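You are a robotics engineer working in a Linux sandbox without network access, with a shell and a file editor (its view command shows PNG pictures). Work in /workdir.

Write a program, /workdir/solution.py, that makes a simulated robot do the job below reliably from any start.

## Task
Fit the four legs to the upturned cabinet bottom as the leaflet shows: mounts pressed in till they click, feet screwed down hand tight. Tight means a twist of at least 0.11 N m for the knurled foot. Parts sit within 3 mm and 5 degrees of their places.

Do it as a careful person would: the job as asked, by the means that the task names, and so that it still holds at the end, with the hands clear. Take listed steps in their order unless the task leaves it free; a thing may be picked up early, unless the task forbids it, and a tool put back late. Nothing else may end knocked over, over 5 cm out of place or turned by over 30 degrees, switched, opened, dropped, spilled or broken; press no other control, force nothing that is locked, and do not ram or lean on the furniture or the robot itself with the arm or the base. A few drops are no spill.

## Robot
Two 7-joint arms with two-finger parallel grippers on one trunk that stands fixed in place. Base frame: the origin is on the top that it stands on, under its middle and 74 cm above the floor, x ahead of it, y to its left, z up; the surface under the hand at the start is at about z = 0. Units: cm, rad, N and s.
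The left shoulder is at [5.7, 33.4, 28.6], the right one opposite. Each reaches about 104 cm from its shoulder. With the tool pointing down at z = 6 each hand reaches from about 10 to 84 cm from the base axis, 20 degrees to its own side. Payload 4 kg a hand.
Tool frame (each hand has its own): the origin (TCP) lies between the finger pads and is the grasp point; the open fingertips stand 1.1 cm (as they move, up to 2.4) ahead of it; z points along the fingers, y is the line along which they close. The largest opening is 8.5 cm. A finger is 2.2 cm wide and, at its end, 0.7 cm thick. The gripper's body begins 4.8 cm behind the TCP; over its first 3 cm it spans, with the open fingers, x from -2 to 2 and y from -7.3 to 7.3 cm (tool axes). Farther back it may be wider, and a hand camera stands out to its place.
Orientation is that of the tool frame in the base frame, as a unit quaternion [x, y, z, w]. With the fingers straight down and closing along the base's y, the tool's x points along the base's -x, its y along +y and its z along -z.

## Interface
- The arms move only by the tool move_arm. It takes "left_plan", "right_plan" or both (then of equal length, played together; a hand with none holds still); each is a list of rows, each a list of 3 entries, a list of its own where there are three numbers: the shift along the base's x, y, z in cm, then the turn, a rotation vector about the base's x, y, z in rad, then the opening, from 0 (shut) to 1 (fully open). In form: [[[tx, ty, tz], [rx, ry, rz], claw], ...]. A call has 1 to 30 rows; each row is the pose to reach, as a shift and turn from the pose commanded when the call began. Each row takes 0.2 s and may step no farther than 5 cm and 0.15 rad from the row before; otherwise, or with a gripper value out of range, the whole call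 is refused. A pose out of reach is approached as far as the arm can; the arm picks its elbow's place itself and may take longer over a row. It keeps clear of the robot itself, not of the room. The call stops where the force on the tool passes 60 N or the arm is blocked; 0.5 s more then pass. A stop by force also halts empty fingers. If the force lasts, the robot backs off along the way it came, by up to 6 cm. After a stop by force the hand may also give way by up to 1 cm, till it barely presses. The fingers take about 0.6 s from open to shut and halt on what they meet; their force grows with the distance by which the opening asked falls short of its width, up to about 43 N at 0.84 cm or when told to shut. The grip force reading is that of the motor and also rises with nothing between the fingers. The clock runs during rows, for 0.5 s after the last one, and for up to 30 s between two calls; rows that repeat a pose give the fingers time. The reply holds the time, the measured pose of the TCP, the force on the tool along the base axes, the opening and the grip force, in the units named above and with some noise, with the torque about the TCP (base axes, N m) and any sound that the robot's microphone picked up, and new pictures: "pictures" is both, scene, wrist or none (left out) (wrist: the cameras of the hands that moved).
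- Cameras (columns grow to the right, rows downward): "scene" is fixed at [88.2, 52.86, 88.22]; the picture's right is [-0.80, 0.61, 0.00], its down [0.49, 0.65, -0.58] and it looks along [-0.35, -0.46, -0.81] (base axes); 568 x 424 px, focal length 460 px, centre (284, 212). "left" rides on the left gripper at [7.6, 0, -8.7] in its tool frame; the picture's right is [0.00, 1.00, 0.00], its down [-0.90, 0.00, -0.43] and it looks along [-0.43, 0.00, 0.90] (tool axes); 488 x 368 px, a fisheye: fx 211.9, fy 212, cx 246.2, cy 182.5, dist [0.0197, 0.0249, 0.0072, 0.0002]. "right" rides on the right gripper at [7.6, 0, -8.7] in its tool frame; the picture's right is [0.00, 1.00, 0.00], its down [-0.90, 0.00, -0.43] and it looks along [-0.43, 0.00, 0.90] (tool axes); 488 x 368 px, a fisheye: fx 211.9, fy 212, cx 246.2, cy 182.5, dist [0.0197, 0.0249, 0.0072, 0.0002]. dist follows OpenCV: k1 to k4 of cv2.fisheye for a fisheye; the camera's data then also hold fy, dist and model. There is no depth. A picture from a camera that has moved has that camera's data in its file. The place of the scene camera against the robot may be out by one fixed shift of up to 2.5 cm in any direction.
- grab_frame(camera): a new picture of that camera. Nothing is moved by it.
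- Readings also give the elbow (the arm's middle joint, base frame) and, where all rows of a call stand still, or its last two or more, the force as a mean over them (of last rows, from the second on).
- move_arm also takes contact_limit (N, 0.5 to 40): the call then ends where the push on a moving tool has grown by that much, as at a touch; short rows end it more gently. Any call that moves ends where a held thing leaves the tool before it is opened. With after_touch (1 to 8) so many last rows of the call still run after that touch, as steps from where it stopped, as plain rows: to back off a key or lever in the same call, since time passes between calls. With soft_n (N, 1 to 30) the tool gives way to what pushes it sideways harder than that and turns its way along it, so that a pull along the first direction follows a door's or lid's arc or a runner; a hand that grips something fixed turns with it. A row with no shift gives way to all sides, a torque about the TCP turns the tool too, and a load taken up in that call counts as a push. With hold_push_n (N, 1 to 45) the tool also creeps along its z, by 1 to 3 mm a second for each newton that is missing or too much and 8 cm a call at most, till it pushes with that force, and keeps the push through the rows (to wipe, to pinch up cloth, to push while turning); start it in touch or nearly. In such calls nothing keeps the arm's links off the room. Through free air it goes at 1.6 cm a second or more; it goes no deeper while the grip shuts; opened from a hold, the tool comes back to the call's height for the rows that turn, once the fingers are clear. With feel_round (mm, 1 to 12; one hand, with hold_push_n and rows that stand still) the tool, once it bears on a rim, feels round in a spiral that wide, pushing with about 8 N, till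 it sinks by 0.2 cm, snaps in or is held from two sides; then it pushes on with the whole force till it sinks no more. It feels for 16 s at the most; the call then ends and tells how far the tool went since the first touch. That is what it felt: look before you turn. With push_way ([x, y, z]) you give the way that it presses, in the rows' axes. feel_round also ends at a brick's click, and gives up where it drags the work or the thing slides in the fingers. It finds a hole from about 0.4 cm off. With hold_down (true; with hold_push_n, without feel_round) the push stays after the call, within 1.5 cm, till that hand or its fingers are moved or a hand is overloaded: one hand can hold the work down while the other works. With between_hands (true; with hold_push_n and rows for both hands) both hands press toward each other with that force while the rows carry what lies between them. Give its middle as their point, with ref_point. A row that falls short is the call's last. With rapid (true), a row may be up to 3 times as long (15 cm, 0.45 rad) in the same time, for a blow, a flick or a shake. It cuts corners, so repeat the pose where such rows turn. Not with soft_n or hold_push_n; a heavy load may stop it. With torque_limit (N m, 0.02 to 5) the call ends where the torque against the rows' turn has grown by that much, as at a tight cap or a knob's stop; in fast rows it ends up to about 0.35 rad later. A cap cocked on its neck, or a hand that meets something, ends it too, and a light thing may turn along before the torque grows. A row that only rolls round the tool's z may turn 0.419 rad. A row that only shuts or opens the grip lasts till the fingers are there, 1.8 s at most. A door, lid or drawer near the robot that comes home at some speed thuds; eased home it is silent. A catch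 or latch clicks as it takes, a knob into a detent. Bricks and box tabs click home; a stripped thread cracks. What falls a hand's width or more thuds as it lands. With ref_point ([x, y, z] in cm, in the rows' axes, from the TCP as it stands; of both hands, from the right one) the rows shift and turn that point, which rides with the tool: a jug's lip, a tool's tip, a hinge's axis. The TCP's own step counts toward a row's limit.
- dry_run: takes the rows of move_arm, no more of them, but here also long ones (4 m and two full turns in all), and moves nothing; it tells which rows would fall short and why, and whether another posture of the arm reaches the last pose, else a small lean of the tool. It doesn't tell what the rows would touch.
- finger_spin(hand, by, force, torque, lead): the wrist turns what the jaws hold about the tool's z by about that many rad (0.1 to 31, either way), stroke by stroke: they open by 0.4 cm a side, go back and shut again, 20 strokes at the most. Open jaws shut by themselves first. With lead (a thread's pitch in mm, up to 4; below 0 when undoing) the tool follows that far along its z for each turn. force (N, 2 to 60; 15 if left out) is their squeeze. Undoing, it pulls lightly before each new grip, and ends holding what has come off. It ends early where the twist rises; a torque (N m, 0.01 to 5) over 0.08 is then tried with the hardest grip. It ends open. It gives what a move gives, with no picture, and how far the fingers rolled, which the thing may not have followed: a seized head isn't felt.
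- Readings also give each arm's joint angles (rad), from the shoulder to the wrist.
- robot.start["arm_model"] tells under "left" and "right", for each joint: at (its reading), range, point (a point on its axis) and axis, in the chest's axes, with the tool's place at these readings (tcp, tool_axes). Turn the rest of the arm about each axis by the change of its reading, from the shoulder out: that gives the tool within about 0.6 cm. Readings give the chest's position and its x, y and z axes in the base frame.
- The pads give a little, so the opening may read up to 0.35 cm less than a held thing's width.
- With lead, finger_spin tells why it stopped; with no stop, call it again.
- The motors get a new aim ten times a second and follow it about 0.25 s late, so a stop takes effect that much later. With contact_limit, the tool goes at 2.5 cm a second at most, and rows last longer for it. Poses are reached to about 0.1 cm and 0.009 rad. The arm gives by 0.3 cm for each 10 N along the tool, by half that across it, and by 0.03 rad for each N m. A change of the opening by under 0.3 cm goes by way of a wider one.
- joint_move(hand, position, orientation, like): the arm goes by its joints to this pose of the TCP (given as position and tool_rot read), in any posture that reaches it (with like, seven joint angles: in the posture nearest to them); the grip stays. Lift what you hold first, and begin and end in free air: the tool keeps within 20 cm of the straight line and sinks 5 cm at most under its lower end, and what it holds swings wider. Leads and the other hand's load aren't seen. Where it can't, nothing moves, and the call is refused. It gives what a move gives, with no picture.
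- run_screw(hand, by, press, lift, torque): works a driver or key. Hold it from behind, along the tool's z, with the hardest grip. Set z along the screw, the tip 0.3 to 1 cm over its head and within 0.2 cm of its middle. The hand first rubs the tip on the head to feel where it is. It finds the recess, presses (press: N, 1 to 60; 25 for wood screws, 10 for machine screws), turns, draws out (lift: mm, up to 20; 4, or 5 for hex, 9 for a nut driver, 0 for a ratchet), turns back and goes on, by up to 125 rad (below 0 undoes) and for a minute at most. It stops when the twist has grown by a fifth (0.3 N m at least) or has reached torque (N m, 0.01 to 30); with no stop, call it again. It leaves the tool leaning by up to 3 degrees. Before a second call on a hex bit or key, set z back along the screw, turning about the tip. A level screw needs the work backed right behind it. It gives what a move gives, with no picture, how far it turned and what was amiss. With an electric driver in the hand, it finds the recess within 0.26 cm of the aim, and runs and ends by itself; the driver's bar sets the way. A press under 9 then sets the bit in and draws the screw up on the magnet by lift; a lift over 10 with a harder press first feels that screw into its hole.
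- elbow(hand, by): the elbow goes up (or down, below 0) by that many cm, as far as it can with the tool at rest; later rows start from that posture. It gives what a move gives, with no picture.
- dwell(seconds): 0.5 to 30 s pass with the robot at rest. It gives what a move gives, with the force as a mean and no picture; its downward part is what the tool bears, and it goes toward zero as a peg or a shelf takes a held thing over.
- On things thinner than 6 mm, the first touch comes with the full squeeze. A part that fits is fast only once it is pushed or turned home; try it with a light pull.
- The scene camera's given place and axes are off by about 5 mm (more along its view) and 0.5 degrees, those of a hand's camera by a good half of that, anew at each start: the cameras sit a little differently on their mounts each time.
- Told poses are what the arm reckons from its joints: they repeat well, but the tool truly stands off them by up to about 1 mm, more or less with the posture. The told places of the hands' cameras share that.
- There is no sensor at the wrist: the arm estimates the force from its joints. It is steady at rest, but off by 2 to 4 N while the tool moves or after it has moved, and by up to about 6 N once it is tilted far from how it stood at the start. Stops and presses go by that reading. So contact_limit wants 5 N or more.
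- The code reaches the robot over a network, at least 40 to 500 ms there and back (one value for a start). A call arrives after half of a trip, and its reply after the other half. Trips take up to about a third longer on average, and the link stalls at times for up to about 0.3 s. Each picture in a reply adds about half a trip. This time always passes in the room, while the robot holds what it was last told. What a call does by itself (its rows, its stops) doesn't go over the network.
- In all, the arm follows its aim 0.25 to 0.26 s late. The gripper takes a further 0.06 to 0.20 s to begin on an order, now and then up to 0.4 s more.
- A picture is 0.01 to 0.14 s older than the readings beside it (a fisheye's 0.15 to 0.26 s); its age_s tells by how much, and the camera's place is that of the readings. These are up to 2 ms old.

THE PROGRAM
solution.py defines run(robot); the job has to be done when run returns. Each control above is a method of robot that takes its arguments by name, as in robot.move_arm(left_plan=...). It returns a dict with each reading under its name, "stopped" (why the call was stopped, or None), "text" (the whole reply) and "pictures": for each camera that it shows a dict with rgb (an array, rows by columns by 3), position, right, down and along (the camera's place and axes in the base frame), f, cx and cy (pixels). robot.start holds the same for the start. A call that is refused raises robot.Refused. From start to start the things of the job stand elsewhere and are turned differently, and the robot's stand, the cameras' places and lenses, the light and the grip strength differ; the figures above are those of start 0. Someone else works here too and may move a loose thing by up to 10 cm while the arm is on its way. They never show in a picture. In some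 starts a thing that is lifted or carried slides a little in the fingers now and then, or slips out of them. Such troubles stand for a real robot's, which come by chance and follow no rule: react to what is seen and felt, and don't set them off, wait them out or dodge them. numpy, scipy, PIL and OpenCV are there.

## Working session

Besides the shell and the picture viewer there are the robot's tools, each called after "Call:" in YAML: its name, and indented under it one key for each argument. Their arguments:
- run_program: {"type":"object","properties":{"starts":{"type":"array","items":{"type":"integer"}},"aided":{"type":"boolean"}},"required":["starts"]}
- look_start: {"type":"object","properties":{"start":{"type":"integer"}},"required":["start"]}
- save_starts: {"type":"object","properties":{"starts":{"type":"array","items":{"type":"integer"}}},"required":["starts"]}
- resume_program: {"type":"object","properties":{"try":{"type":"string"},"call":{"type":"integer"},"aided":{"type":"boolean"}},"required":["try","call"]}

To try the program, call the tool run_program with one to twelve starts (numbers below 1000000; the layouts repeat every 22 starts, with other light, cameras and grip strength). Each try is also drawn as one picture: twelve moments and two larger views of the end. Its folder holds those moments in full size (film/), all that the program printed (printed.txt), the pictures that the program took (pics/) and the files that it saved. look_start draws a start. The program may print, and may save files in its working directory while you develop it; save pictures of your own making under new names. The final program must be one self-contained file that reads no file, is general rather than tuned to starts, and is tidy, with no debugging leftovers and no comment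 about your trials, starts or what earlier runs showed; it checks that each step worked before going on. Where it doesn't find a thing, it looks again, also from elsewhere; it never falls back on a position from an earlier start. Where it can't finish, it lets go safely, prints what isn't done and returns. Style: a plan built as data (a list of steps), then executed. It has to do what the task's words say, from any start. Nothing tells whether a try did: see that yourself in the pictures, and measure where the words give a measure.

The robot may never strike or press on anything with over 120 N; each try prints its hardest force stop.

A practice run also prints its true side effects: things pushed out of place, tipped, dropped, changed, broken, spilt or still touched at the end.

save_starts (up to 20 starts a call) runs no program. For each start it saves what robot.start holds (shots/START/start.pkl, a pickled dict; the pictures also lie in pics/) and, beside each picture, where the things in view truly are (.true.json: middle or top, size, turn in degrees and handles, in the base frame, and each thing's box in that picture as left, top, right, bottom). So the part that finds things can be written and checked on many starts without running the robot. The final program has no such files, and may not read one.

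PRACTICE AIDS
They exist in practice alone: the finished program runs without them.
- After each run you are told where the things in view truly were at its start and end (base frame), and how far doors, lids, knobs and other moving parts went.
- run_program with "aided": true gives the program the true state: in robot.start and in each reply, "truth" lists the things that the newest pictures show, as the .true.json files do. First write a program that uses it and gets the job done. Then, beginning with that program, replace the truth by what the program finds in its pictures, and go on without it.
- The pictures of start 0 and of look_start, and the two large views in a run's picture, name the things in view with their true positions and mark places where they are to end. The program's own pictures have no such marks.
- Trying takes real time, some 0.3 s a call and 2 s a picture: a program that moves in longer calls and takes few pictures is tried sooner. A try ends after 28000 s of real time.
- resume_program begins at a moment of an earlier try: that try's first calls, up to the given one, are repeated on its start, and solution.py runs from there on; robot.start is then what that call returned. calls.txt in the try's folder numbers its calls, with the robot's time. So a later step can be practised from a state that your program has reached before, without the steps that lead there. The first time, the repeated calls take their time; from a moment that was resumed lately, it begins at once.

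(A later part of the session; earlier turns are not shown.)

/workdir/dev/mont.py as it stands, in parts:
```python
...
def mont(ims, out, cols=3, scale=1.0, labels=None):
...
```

```bash
cd /workdir && cat dev/e8.py && cat dev/mont.py && cat truths.txt | head -80
```

```text
def run(robot):
    b = Bot(robot)
    T = {(t['name'], tuple(t['centre'])): t for t in robot.start['truth']}
    c = np.array([t['centre'] for t in robot.start['truth'] if 'panel' in t['name']][0]); c[2] = 2.7
    def shot(h, p, R, tag):
        r = b.go(h, p, R, hold=2, step=4.8, turn=0.145, pictures='wrist')
        b.log.append(dict(tag=tag, hand=h, pic=r['pictures'][h], truth=r.get('truth'), pose=b.pose(h), q=r[h + '_joint angles']))
    b.log.append(dict(tag='start', truth=robot.start['truth'], hand=None))
    b.go('left', [40, 48, 32])
    for h, s in (('right', -1), ('left', 1)):
        for dx, dy, z, az, tx, ty in [(0, 0, 19, 0, 0, 0), (3, 0, 13, 0, 0, -0.25), (0, 4 * s, 15, 1.5 * s, 0, 0), (-2, 2 * s, 17, 3.0 * s, 0, 0), (2, 8 * s, 14, 1.5 * s, -0.4 * s, 0)]:
            shot(h, c + [dx, dy, z], rv([tx, ty, 0]) @ rz(az) @ DOWN, 'panel')
        for dx, dy, z, az, ty in [(9, 18, 21, 0, 0), (9, 38, 21, 0, 0), (-10, 42, 21, 0, 0.2), (-10, 24, 21, 0, 0.2)]:
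            shot(h, c + [dx, dy * s, z], rv([0, ty, 0]) @ rz(az) @ DOWN, 'survey')
        P = [t for t in T.values() if t['name'] in ('leg mount', 'cabinet leg', 'knurled foot') and (t['centre'][1] - c[1]) * s > 0]
        P.sort(key=lambda t: -t['tilt'] - 3 * (t['name'] == 'cabinet leg'))
        for t in P[:2]:
            x, y, z = t['centre']
            for dx, dy in ((-1, 6), (3, -6)):
                if x < 40: dx, dy = max(dx, 36 - x), dy + 6 * s
                shot(h, [x + dx, y + dy, 14.5 if s > 0 else 11], DOWN, 'close')
                b.log[-1]['target'] = t
        b.go(h, [45, 45 * s, 28], DOWN)
    b.save()
import sys, pickle, numpy as np
from PIL import Image, ImageDraw
def mont(ims, out, cols=3, scale=1.0, labels=None):
    ims=[Image.fromarray(i) if isinstance(i,np.ndarray) else i for i in ims]
    ims=[i.resize((int(i.width*scale),int(i.height*scale)),Image.LANCZOS) for i in ims]
    w=max(i.width for i in ims); h=max(i.height for i in ims)
    W=Image.new('RGB',(w*cols,h*((len(ims)+cols-1)//cols)))
    for k,i in enumerate(ims):
        W.paste(i,((k%cols)*w,(k//cols)*h))
        ImageDraw.Draw(W).text(((k%cols)*w+3,(k//cols)*h+3), str(labels[k]) if labels else str(k), fill=(255,255,0))
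    W.save(out)
if __name__=='__main__':
    L=pickle.load(open(sys.argv[1],'rb'))
    mont([l['pic']['rgb'] for l in L],'v/a.png',4,1.0,[f"{k} {l['tag']}" for k,l in enumerate(L)])
START 0
[45.88, 29.16, 31.94] [42.97, -16.39, 29.12] [-0.01, 0.0, 28.59] [88.2  52.86 88.22]
   cabinet bottom panel [53.0, 3.0, 1.8] 90.0 0 [0.9, 2.7]
   cabinet leg [37.4, 31.0, 5.2] 36.0 0 [0.9, 9.4]
   cabinet leg [47.0, 46.4, 5.2] 87.0 0 [0.9, 9.4]
   cabinet leg [63.3, 30.8, 5.2] 87.0 0 [0.9, 9.4]
   cabinet leg [68.6, 23.7, 5.2] 92.0 0 [0.9, 9.4]
   knurled foot [33.9, -26.8, 2.0] 0.0 0 [0.0, 4.0]
   knurled foot [36.7, 41.5, 2.9] -62.0 0 [0.9, 4.9]
   knurled foot [40.5, -22.0, 3.1] 90.0 0 [1.1, 5.1]
   knurled foot [51.0, 38.9, 2.9] -39.0 0 [0.9, 4.9]
   leg job board [53.5, 3.0, 1.9] 90.0 0 [0.0, 3.7]
   leg leaflet [20.5, 4.2, 13.3] 89.0 0 [0.0, 26.5]
   leg mount [51.4, -37.9, 2.9] 1.0 0 [0.9, 4.8]
   leg mount [54.1, -27.4, 2.8] -12.0 29 [-0.1, 5.7]
   leg mount [69.9, -33.5, 2.9] 85.0 0 [0.9, 4.8]
   leg mount [71.0, -23.1, 2.0] -89.0 0 [0.0, 3.9]
START 1
[44.98, 9.61, 31.81] [48.57, -24.52, 25.44] [0.0, -0.0, 28.58] [104.1   54.98  79.55]
   cabinet bottom panel [53.0, -2.0, 1.8] 90.0 0 [0.9, 2.7]
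   cabinet leg [32.8, 24.8, 4.3] 70.0 0 [0.0, 8.5]
   cabinet leg [44.4, 38.6, 5.2] 121.0 0 [0.9, 9.4]
   cabinet leg [55.6, 40.4, 5.2] -74.0 0 [0.9, 9.4]
   cabinet leg [72.8, 4.8, 4.3] 17.0 0 [0.0, 8.5]
   crew t-shirt [41.9, -61.7, 4.6] ('corners', [[54.8, -65.9, 0.9], [48.5, -53.2, 6.5], [29.8, -56.9, 1.8], [34.9, -75.0, 0.8]]) ('top_z', 15.2) ('own_corners', [[28.6, -62.1, 0.6], [42.7, -60.2, 0.5], [32.4, -71.9, 0.8], [33.9, -56.2, 0.5]]) ('lies_open', 0.14) ('neck', [55.2, -64.9, 1.3])
   knurled foot [32.4, -31.8, 2.0] 172.0 0 [0.0, 4.0]
   knurled foot [38.6, -43.6, 2.9] 68.0 0 [0.9, 4.9]
   knurled foot [58.8, 21.4, 2.9] -95.0 0 [0.9, 4.9]
   knurled foot [66.6, 39.7, 2.9] 88.0 0 [0.9, 4.9]
   leg job board [53.5, -2.0, 1.9] 90.0 0 [0.0, 3.7]
   leg leaflet [20.6, -3.8, 13.3] 80.0 0 [0.0, 26.5]
   leg mount [48.7, -42.4, 2.9] 105.0 0 [0.9, 4.8]
   leg mount [50.9, -27.0, 3.1] 180.0 0 [1.1, 5.0]
   leg mount [63.5, -42.4, 2.9] -115.0 0 [0.9, 4.8]
   leg mount [70.1, -26.0, 2.4] 113.0 8 [-0.2, 5.1]
START 2
[42.55, 17.43, 25.94] [47.89, -25.7, 28.29] [0.0, -0.01, 28.58] [101.14  70.59  64.27]
   cabinet bottom panel [53.0, -2.0, 1.8] 90.0 0 [0.9, 2.7]
   cabinet leg [28.4, 31.8, 1.6] 80.0 90 [-0.4, 3.7]
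   cabinet leg [42.5, 39.3, 5.2] 150.0 0 [0.9, 9.4]
   cabinet leg [68.5, 34.6, 5.2] 92.0 0 [0.9, 9.4]
   cabinet leg [68.9, 19.8, 5.2] -109.0 0 [0.9, 9.4]
   crew t-shirt [41.9, -61.7, 4.6] ('corners', [[54.8, -65.9, 0.9], [48.5, -53.2, 6.5], [29.8, -56.9, 1.8], [34.9, -75.0, 0.8]]) ('top_z', 15.2) ('own_corners', [[28.6, -62.1, 0.6], [42.7, -60.2, 0.5], [32.4, -71.9, 0.8], [33.9, -56.2, 0.5]]) ('lies_open', 0.14) ('neck', [55.2, -64.9, 1.3])
   knurled foot [37.1, -36.6, 3.0] -152.0 5 [0.6, 5.3]
   knurled foot [40.5, -27.0, 3.1] 90.0 0 [1.1, 5.1]
   knurled foot [46.8, 28.0, 3.0] 33.0 5 [0.7, 5.3]
   knurled foot [58.6, 31.7, 2.9] -83.0 0 [0.9, 4.9]
   leg job board [53.5, -2.0, 1.9] 90.0 0 [0.0, 3.7]
   leg leaflet [24.7, -3.7, 13.3] 90.0 0 [0.0, 26.5]
   leg mount [48.8, -35.8, 3.1] -70.0 0 [1.1, 5.0]
   leg mount [50.9, -27.0, 3.1] 180.0 0 [1.1, 5.0]
   leg mount [66.2, -36.7, 3.1] -54.0 0 [1.1, 5.0]
   leg mount [71.3, -11.0, 2.0] -89.0 0 [0.0, 3.9]
START 3
[43.27, 15.5, 32.31] [47.48, -26.52, 33.64] [-0.0, -0.04, 28.58] [ 84.08 -58.87  92.51]
   cabinet bottom panel [53.0, -2.0, 1.8] 90.0 0 [0.9, 2.7]
   cabinet leg [38.9, 30.2, 5.2] 144.0 0 [0.9, 9.4]
   cabinet leg [70.2, 20.7, 5.2] 39.0 0 [0.9, 9.4]
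   cabinet leg [70.3, 29.9, 5.2] 45.0 0 [0.9, 9.4]
   cabinet leg [73.3, 3.4, 4.3] 83.0 0 [0.0, 8.5]
   knurled foot [33.5, -27.7, 1.9] -136.0 60 [-2.4, 6.2]
   knurled foot [34.4, -40.9, 2.0] -54.0 0 [0.0, 4.0]
   knurled foot [43.3, 39.4, 2.9] -25.0 0 [0.9, 4.9]
   knurled foot [52.2, 39.8, 2.9] -117.0 0 [0.9, 4.9]
   leg job board [53.5, -2.0, 1.9] 90.0 0 [0.0, 3.7]
   leg leaflet [25.2, -2.0, 13.3] 90.0 0 [0.0, 26.5]
   leg mount [50.9, -36.5, 3.1] 180.0 0 [1.1, 5.0]
   leg mount [61.4, -27.7, 3.1] 85.0 0 [1.1, 5.0]
   leg mount [62.7, -40.1, 2.8] -175.0 29 [-0.1, 5.7]
   leg mount [71.7, -27.0, 2.2] -73.0 37 [-1.4, 5.8]
START 4
[40.35, 21.98, 35.67] [43.4, -15.25, 30.15] [0.0, 0.01, 28.58] [88.61 42.84 94.3 ]
   cabinet bottom panel [53.0, 3.0, 1.8] 90.0 0 [0.9, 2.7]
   cabinet leg [43.2, 30.7, 5.2] -106.0 0 [0.9, 9.4]
   cabinet leg [51.4, 32.4, 5.2] 65.0 0 [0.9, 9.4]
   cabinet leg [68.1, 36.3, 5.2] -40.0 0 [0.9, 9.4]
   cabinet leg [72.3, 29.0, 4.3] -41.0 0 [0.0, 8.5]
   knurled foot [33.1, -24.9, 2.0] 4.0 0 [0.0, 4.0]
   knurled foot [34.4, 30.2, 2.0] -157.0 0 [0.0, 4.0]
   knurled foot [51.0, -34.3, 2.9] -53.0 0 [0.9, 4.9]
```

View /workdir/start0/pics/000_scene.png

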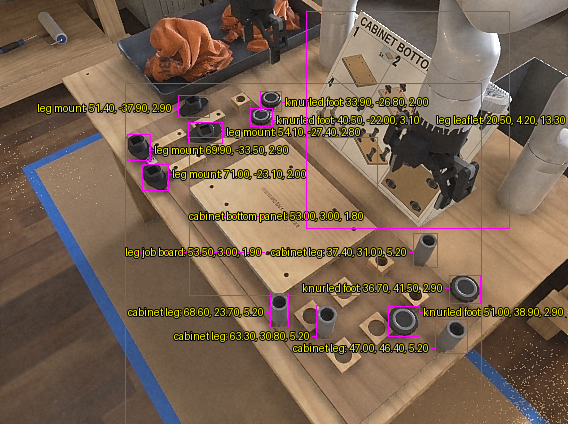

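```bash
cd /workdir && python -c "
import pickle,sys
sys.path.insert(0,'dev')
from mont import mont
L=pickle.load(open('runs/012_start47/log.pkl','rb'))[1:]
mont([l['pic']['rgb'] for l in L[:13]],'v/a.png',4,1.0,[f'{k} {l[\"tag\"]}' for k,l in enumerate(L)])
mont([l['pic']['rgb'] for l in L[13:]],'v/b.png',4,1.0,[f'{k} {l[\"tag\"]}' for k,l in enumerate(L[13:])])
print(L[0]['pic'].keys(), L[6]['truth'])
"
```

```text
dict_keys(['position', 'right', 'down', 'along', 'f', 'cx', 'cy', 'fy', 'dist', 'model', 'age_s', 'rgb']) [{'name': 'cabinet leg', 'centre': [73.3, 3.4, 4.3], 'size': [3.4, 3.4, 8.5], 'yaw': 83.0, 'tilt': 0, 'foot_top_z': [0.0, 8.5]}, {'name': 'cabinet leg', 'centre': [70.2, 20.7, 5.2], 'size': [3.4, 3.4, 8.5], 'yaw': 39.0, 'tilt': 0, 'foot_top_z': [0.9, 9.4]}, {'name': 'cabinet leg', 'centre': [70.3, 29.9, 5.2], 'size': [3.4, 3.4, 8.5], 'yaw': 45.0, 'tilt': 0, 'foot_top_z': [0.9, 9.4]}, {'name': 'cabinet leg', 'centre': [38.9, 30.2, 5.2], 'size': [3.4, 3.4, 8.5], 'yaw': 144.0, 'tilt': 0, 'foot_top_z': [0.9, 9.4]}, {'name': 'leg mount', 'centre': [71.7, -27.0, 2.2], 'size': [8.6, 5.0, 3.9], 'yaw': -73.0, 'tilt': 37, 'foot_top_z': [-1.4, 5.8]}, {'name': 'leg mount', 'centre': [62.7, -40.1, 2.8], 'size': [8.6, 5.0, 3.9], 'yaw': -175.0, 'tilt': 29, 'foot_top_z': [-0.1, 5.7]}, {'name': 'leg mount', 'centre': [61.4, -27.7, 3.1], 'size': [8.6, 5.0, 3.9], 'yaw': 85.0, 'tilt': 0, 'foot_top_z': [1.1, 5.0]}, {'name': 'leg mount', 'centre': [50.9, -36.5, 3.1], 'size': [8.6, 5.0, 3.9], 'yaw': 180.0, 'tilt': 0, 'foot_top_z': [1.1, 5.0]}, {'name': 'knurled foot', 'centre': [33.5, -27.7, 1.9], 'size': [5.4, 5.4, 4.0], 'yaw': -136.0, 'tilt': 60, 'foot_top_z': [-2.4, 6.2]}, {'name': 'knurled foot', 'centre': [34.4, -40.9, 2.0], 'size': [5.4, 5.4, 4.0], 'yaw': -54.0, 'tilt':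 0, 'foot_top_z': [0.0, 4.0]}, {'name': 'knurled foot', 'centre': [43.3, 39.4, 2.9], 'size': [5.4, 5.4, 4.0], 'yaw': -25.0, 'tilt': 0, 'foot_top_z': [0.9, 4.9]}, {'name': 'knurled foot', 'centre': [52.2, 39.8, 2.9], 'size': [5.4, 5.4, 4.0], 'yaw': -117.0, 'tilt': 0, 'foot_top_z': [0.9, 4.9]}, {'name': 'crew t-shirt', 'centre': [41.9, -61.7, 4.6], 'corners': [[54.8, -65.9, 0.9], [48.5, -53.2, 6.5], [29.8, -56.9, 1.8], [34.9, -75.0, 0.8]], 'top_z': 15.2, 'own_corners': [[28.6, -62.1, 0.6], [42.7, -60.2, 0.5], [32.4, -71.9, 0.8], [33.9, -56.2, 0.5]], 'lies_open': 0.14, 'neck': [55.2, -64.9, 1.3]}, {'name': 'leg job board', 'centre': [53.5, -2.0, 1.9], 'size': [88.0, 34.0, 3.7], 'yaw': 90.0, 'tilt': 0, 'foot_top_z': [0.0, 3.7]}, {'name': 'cabinet bottom panel', 'centre': [53.0, -2.0, 1.8], 'size': [34.4, 27.0, 1.8], 'yaw': 90.0, 'tilt': 0, 'foot_top_z': [0.9, 2.7]}]
```

View /workdir/v/a.png

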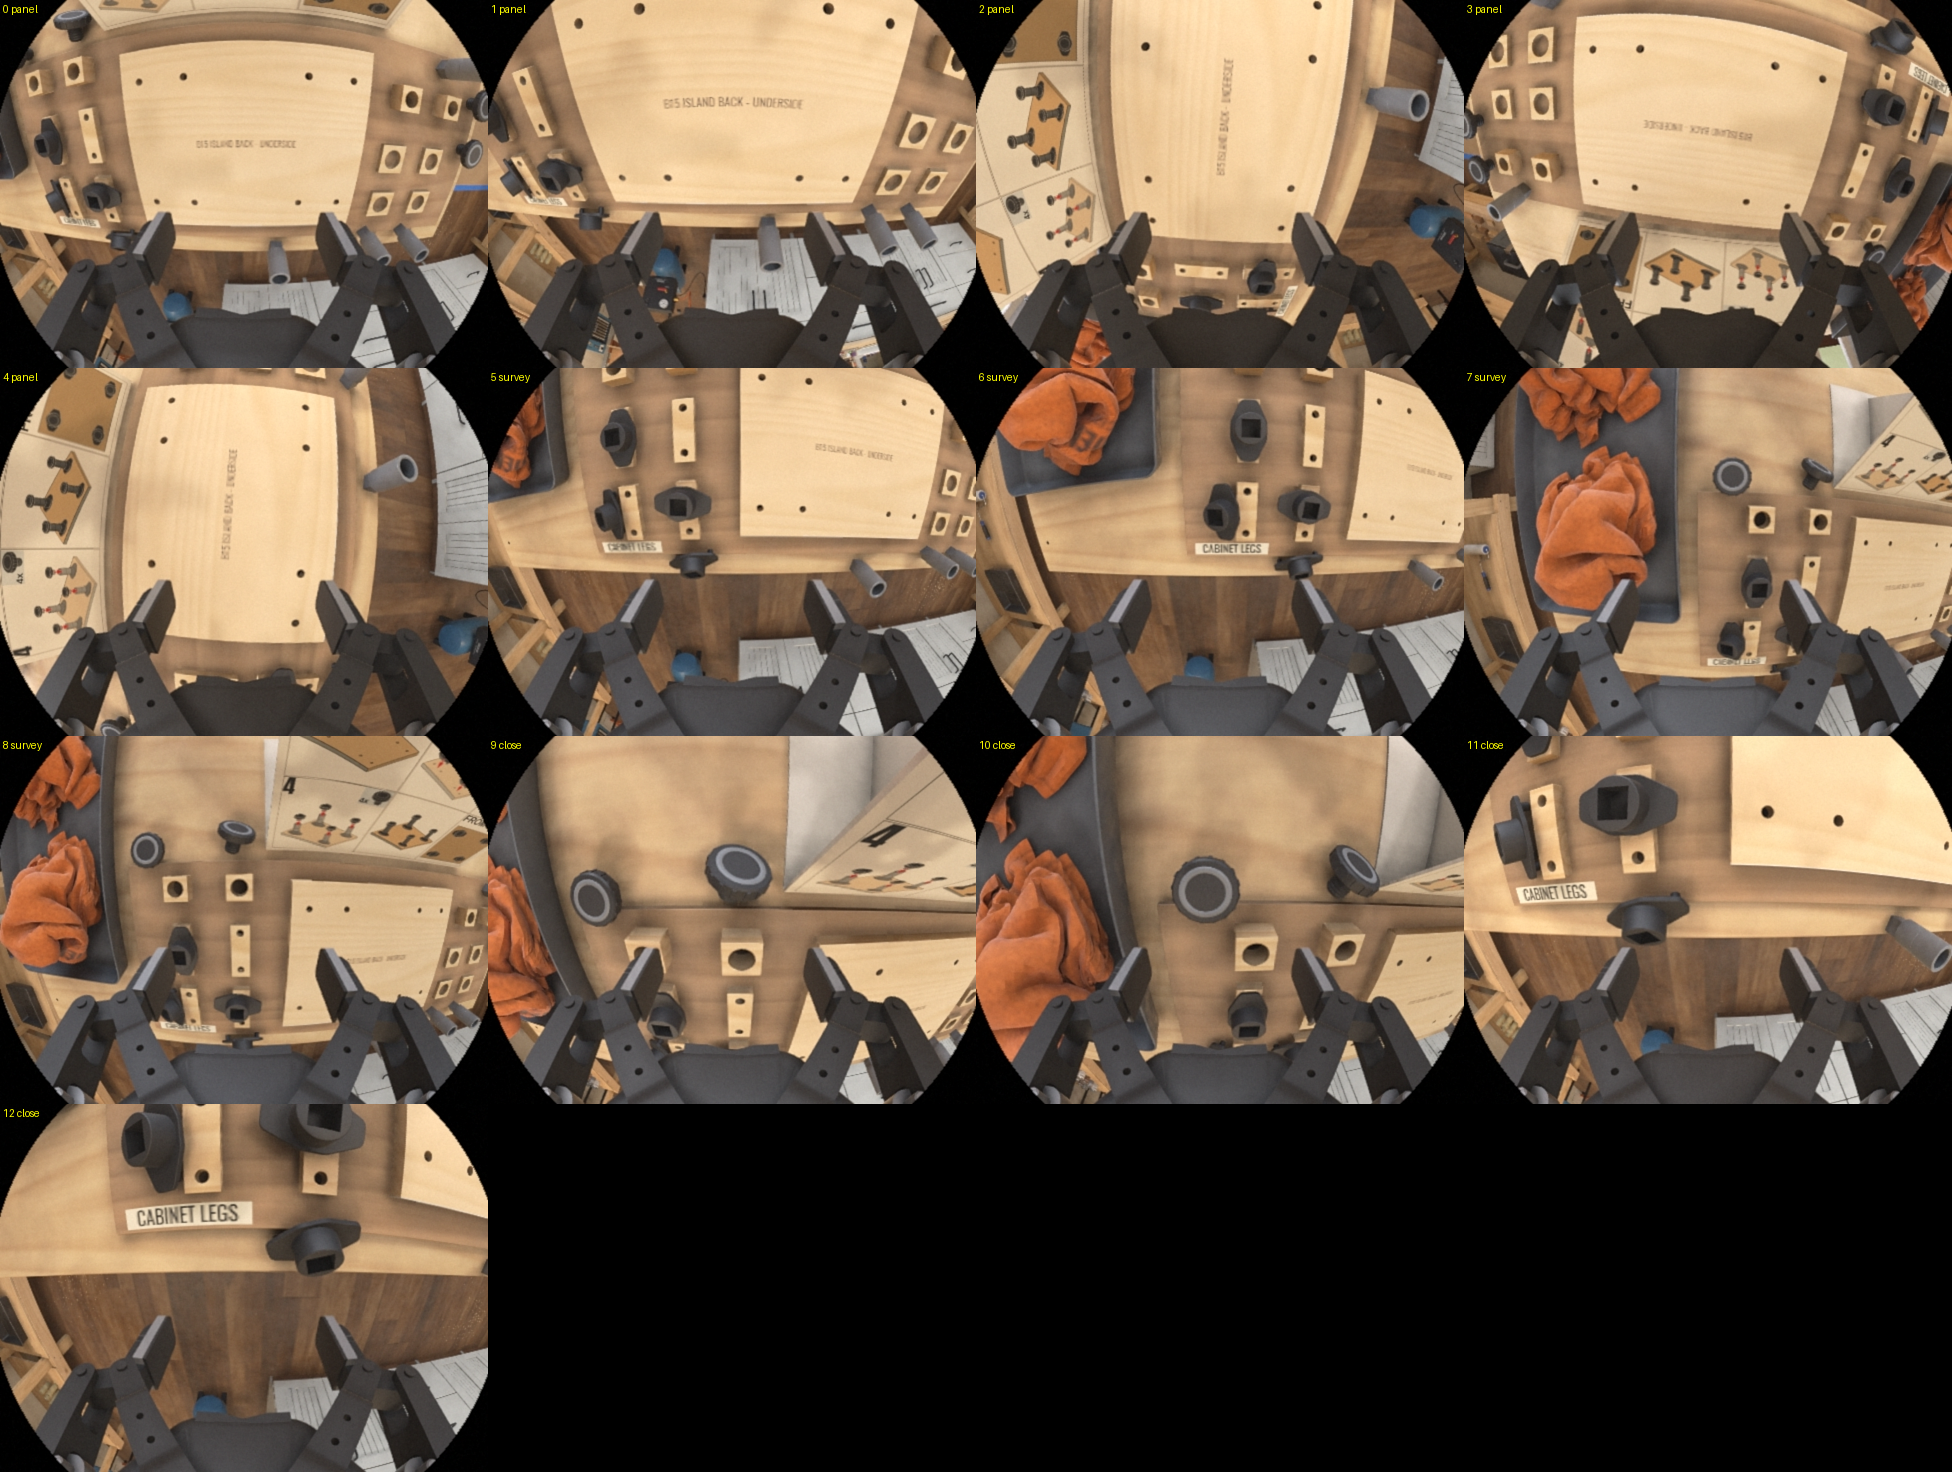

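View /workdir/v/b.png

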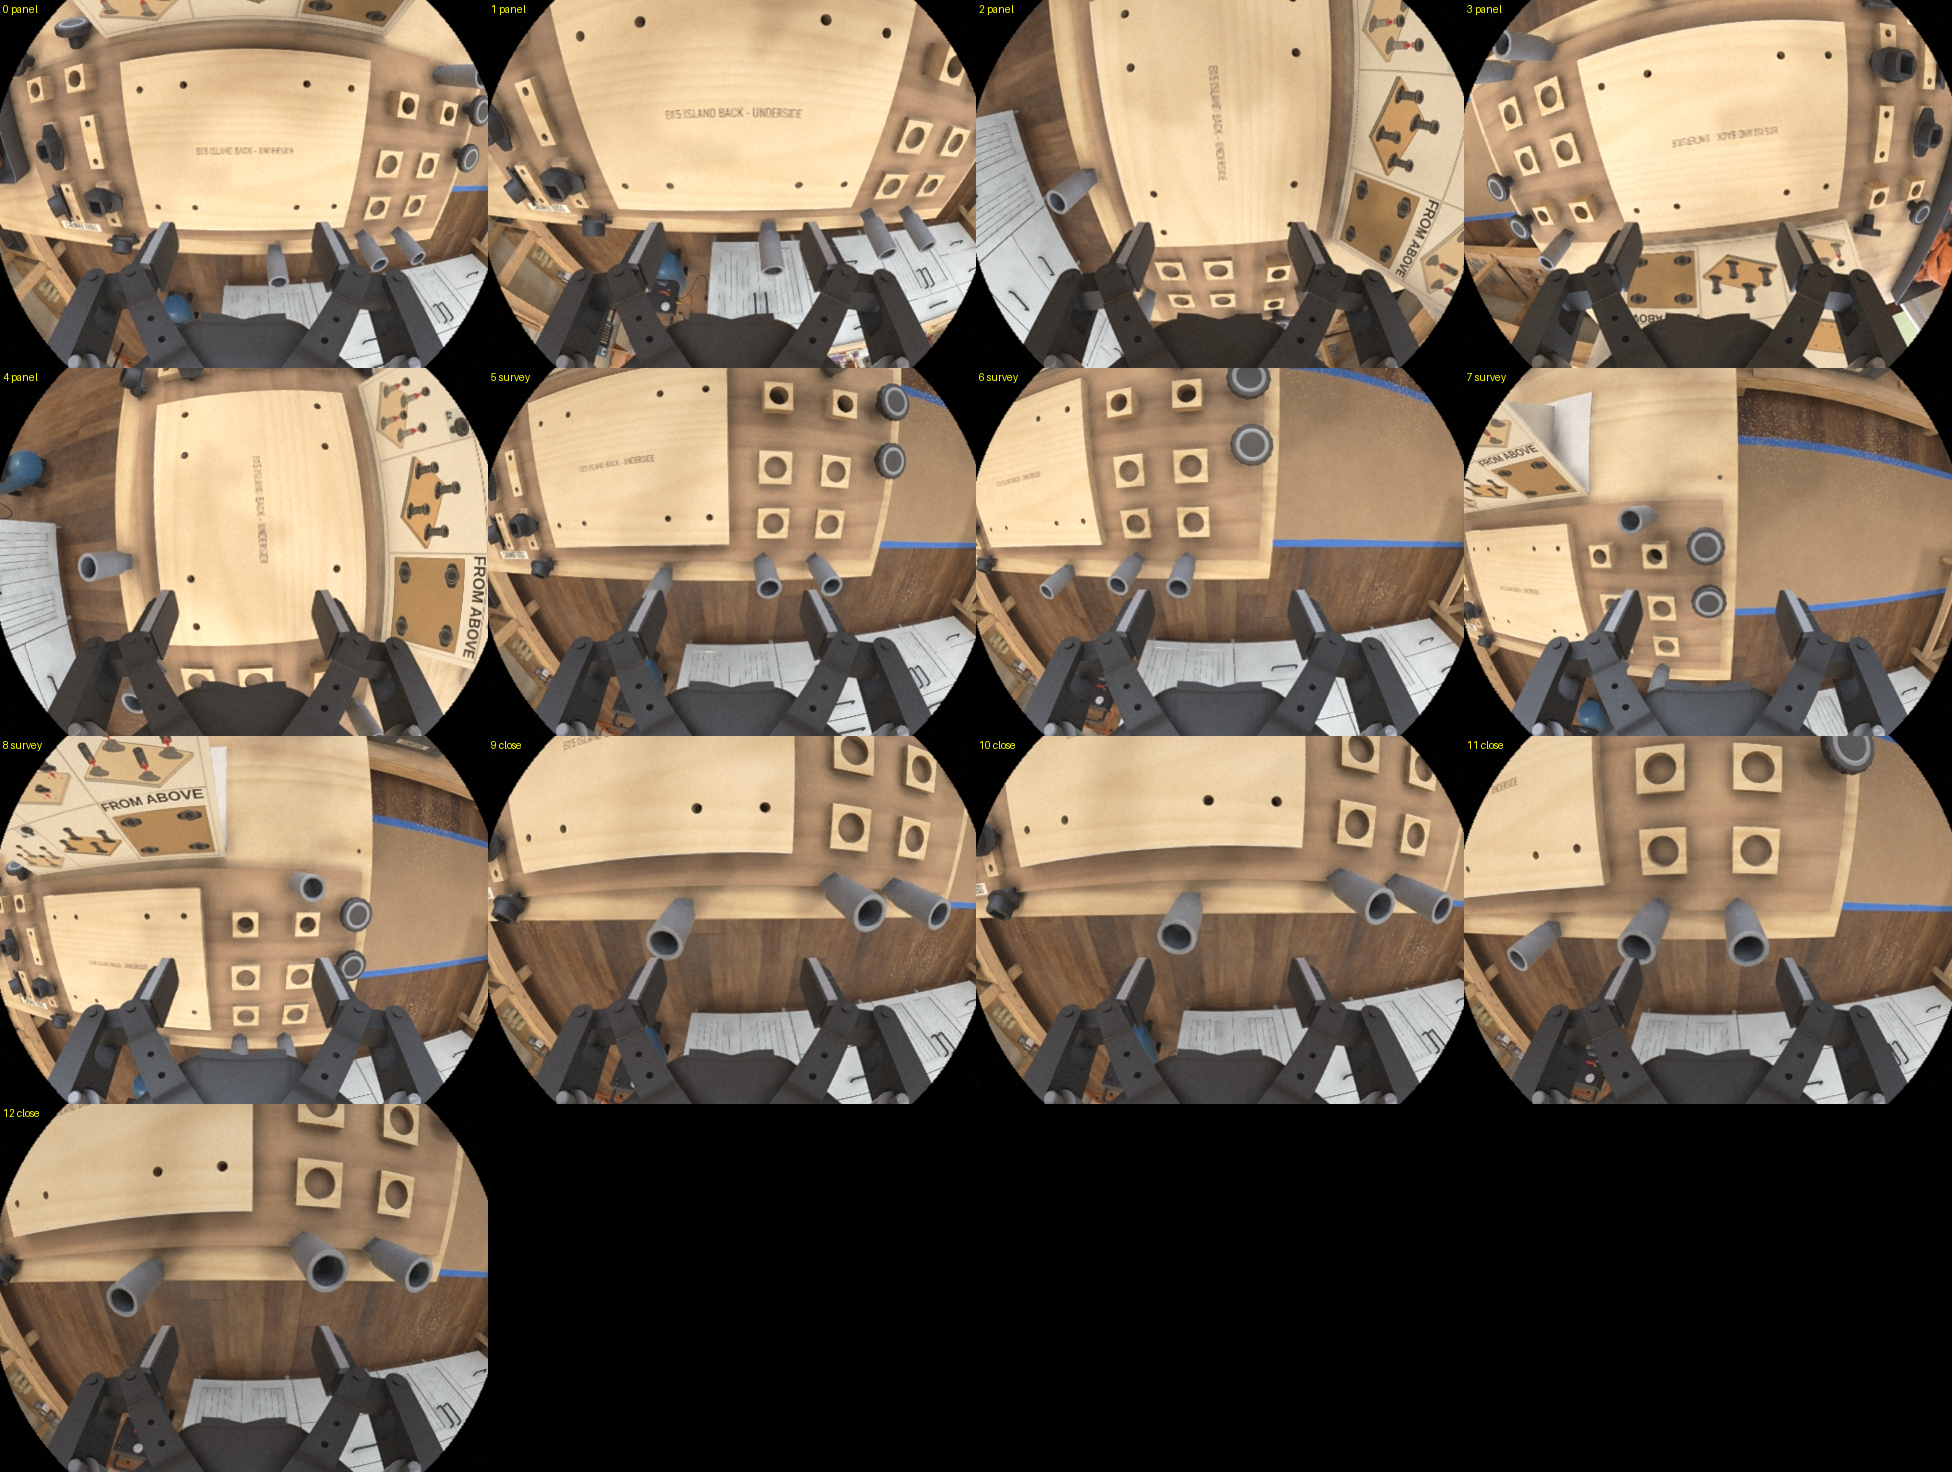

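```bash
cd /workdir && python -c "
import pickle,sys,glob
sys.path.insert(0,'dev')
from mont import mont
for r in ['004_start12','005_start0','006_start0','007_start0']:
    L=pickle.load(open(f'runs/{r}/log.pkl','rb'))
    print(r,[(k,l['tag'],l['hand']) for k,l in enumerate(L)])
S=pickle.load(open('shots/0/start.pkl','rb'))
import pprint
pprint.pprint(S['arm_model']['right'],width=200,compact=True)
print(S.keys())
"
```

```text
004_start12 [(0, 'm1', 'right'), (1, 'm1', 'right'), (2, 'm2', 'right'), (3, 'm2', 'right'), (4, 'm3', 'right'), (5, 'm3', 'right'), (6, 'f', 'right'), (7, 'l', 'left'), (8, 'l', 'left'), (9, 'f', 'left'), (10, 'p', 'left')]
005_start0 [(0, 'panel', 'right'), (1, 'panel', 'right'), (2, 'panel', 'right'), (3, 'panel', 'right'), (4, 'panel', 'right'), (5, 'panel', 'right'), (6, 'panel', 'right'), (7, 'panel', 'right'), (8, 'panel', 'right'), (9, 'panel', 'right'), (10, 'panel', 'left'), (11, 'panel', 'left'), (12, 'panel', 'left'), (13, 'panel', 'left'), (14, 'panel', 'left'), (15, 'panel', 'left'), (16, 'panel', 'left'), (17, 'panel', 'left'), (18, 'panel', 'left'), (19, 'panel', 'left'), (20, 'mount', 'right'), (21, 'mount', 'right'), (22, 'mount', 'right'), (23, 'mount', 'right'), (24, 'mount', 'right'), (25, 'mount', 'right'), (26, 'mount', 'right'), (27, 'mount', 'right'), (28, 'leg', 'left'), (29, 'leg', 'left'), (30, 'leg', 'left'), (31, 'leg', 'left'), (32, 'foot', 'left'), (33, 'foot', 'left')]
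006_start0 [(0, 'pre', 'right'), (1, 'grip', 'right'), (2, 'held', 'right'), (3, 'side', 'left'), (4, 'side', 'left'), (5, 'side', 'left'), (6, 'side', 'left'), (7, 'hover', 'right'), (8, 'hover', 'right'), (9, 'touch', 'right'), (10, 'feel', 'right'), (11, 'push', 'right'), (12, 'push', 'right'), (13, 'done', 'right')]
007_start0 [(0, 'pre', 'left'), (1, 'pre', 'left'), (2, 'grip', 'left'), (3, 'held', 'left'), (4, 'hover', 'left'), (5, 'hover', 'left'), (6, 'touch', 'left'), (7, 'push', 'left'), (8, 'push', 'left'), (9, 'done', 'left'), (10, 'pre', 'left'), (11, 'pre', 'left'), (12, 'grip', 'left'), (13, 'held', 'left'), (14, 'hover', 'left'), (15, 'touch', 'left'), (16, 'spin', 'left'), (17, 'spin', 'left'), (18, 'spin', 'left'), (19, 'spin', 'left')]
{'at': [-0.15411, 0.34784, -0.78959, 1.59872, 0.25377, 1.30044, 2.4679],
 'axis': [[0.0, 0.0, 1.0], [0.1536, 0.9881, 0.0], [-0.3369, 0.0524, -0.9401], [-0.5515, 0.7983, 0.2421], [-0.7534, -0.6013, 0.2663], [-0.6238, 0.7816, 0.0001], [-0.0006, -0.0006, 1.0]],
 'point': [[6.0, -33.0, -12.83], [5.92, -33.53, 0.0], [12.91, -35.26, 19.78], [19.64, -35.85, 39.71], [34.99, -22.81, 34.32], [42.96, -16.43, 31.5], [42.96, -16.41, 14.75]],
 'range': [[-3.05433, 3.05433], [-2.19911, 2.19911], [-3.05433, 3.05433], [0.03491, 2.53073], [-3.05433, 3.05433], [-2.04204, 2.04204], [-3.05433, 3.05433]],
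 'slides': [False, False, False, False, False, False, False],
 'tcp': [42.97, -16.4, 0.55],
 'tool_axes': [[-1.0, 0.0001, -0.0006], [0.0001, 1.0, 0.0006], [0.0006, 0.0006, -1.0]]}
dict_keys(['stopped', 'text', 'clock', 'left_position', 'left_tool_rot', 'left_wrist_force', 'left_moment', 'left_opening', 'left_gripper_force', 'left_joint angles', 'left_elbow', 'right_position', 'right_tool_rot', 'right_wrist_force', 'right_moment', 'right_opening', 'right_gripper_force', 'right_joint angles', 'right_elbow', 'chest position', 'chest axes', 'pictures', 'arm_model'])
```

```bash
cd /workdir && python -c "
import pickle,sys,glob
sys.path.insert(0,'dev')
from mont import mont
A=pickle.load(open('runs/006_start0/log.pkl','rb'));B=pickle.load(open('runs/007_start0/log.pkl','rb'))
S=[A[0],A[2],A[8],A[4],B[3],B[4],B[13],B[14]]
mont([l['pic']['rgb'][30:330,104:384] for l in S],'v/a.png',4,1.75,[l['tag'] for l in S])
for l in S: print(l['tag'],l['pose'][0])
"
```

```text
pre [ 69.91 -33.5    5.02]
held [57.97 -4.99 20.01]
hover [62.13 -8.23  7.13]
side [55.33 12.47 27.96]
held [58.   -5.08 19.97]
hover [61.97 -8.19 17.02]
held [61.9  -8.21 21.9 ]
hover [62.03 -8.27 17.05]
```

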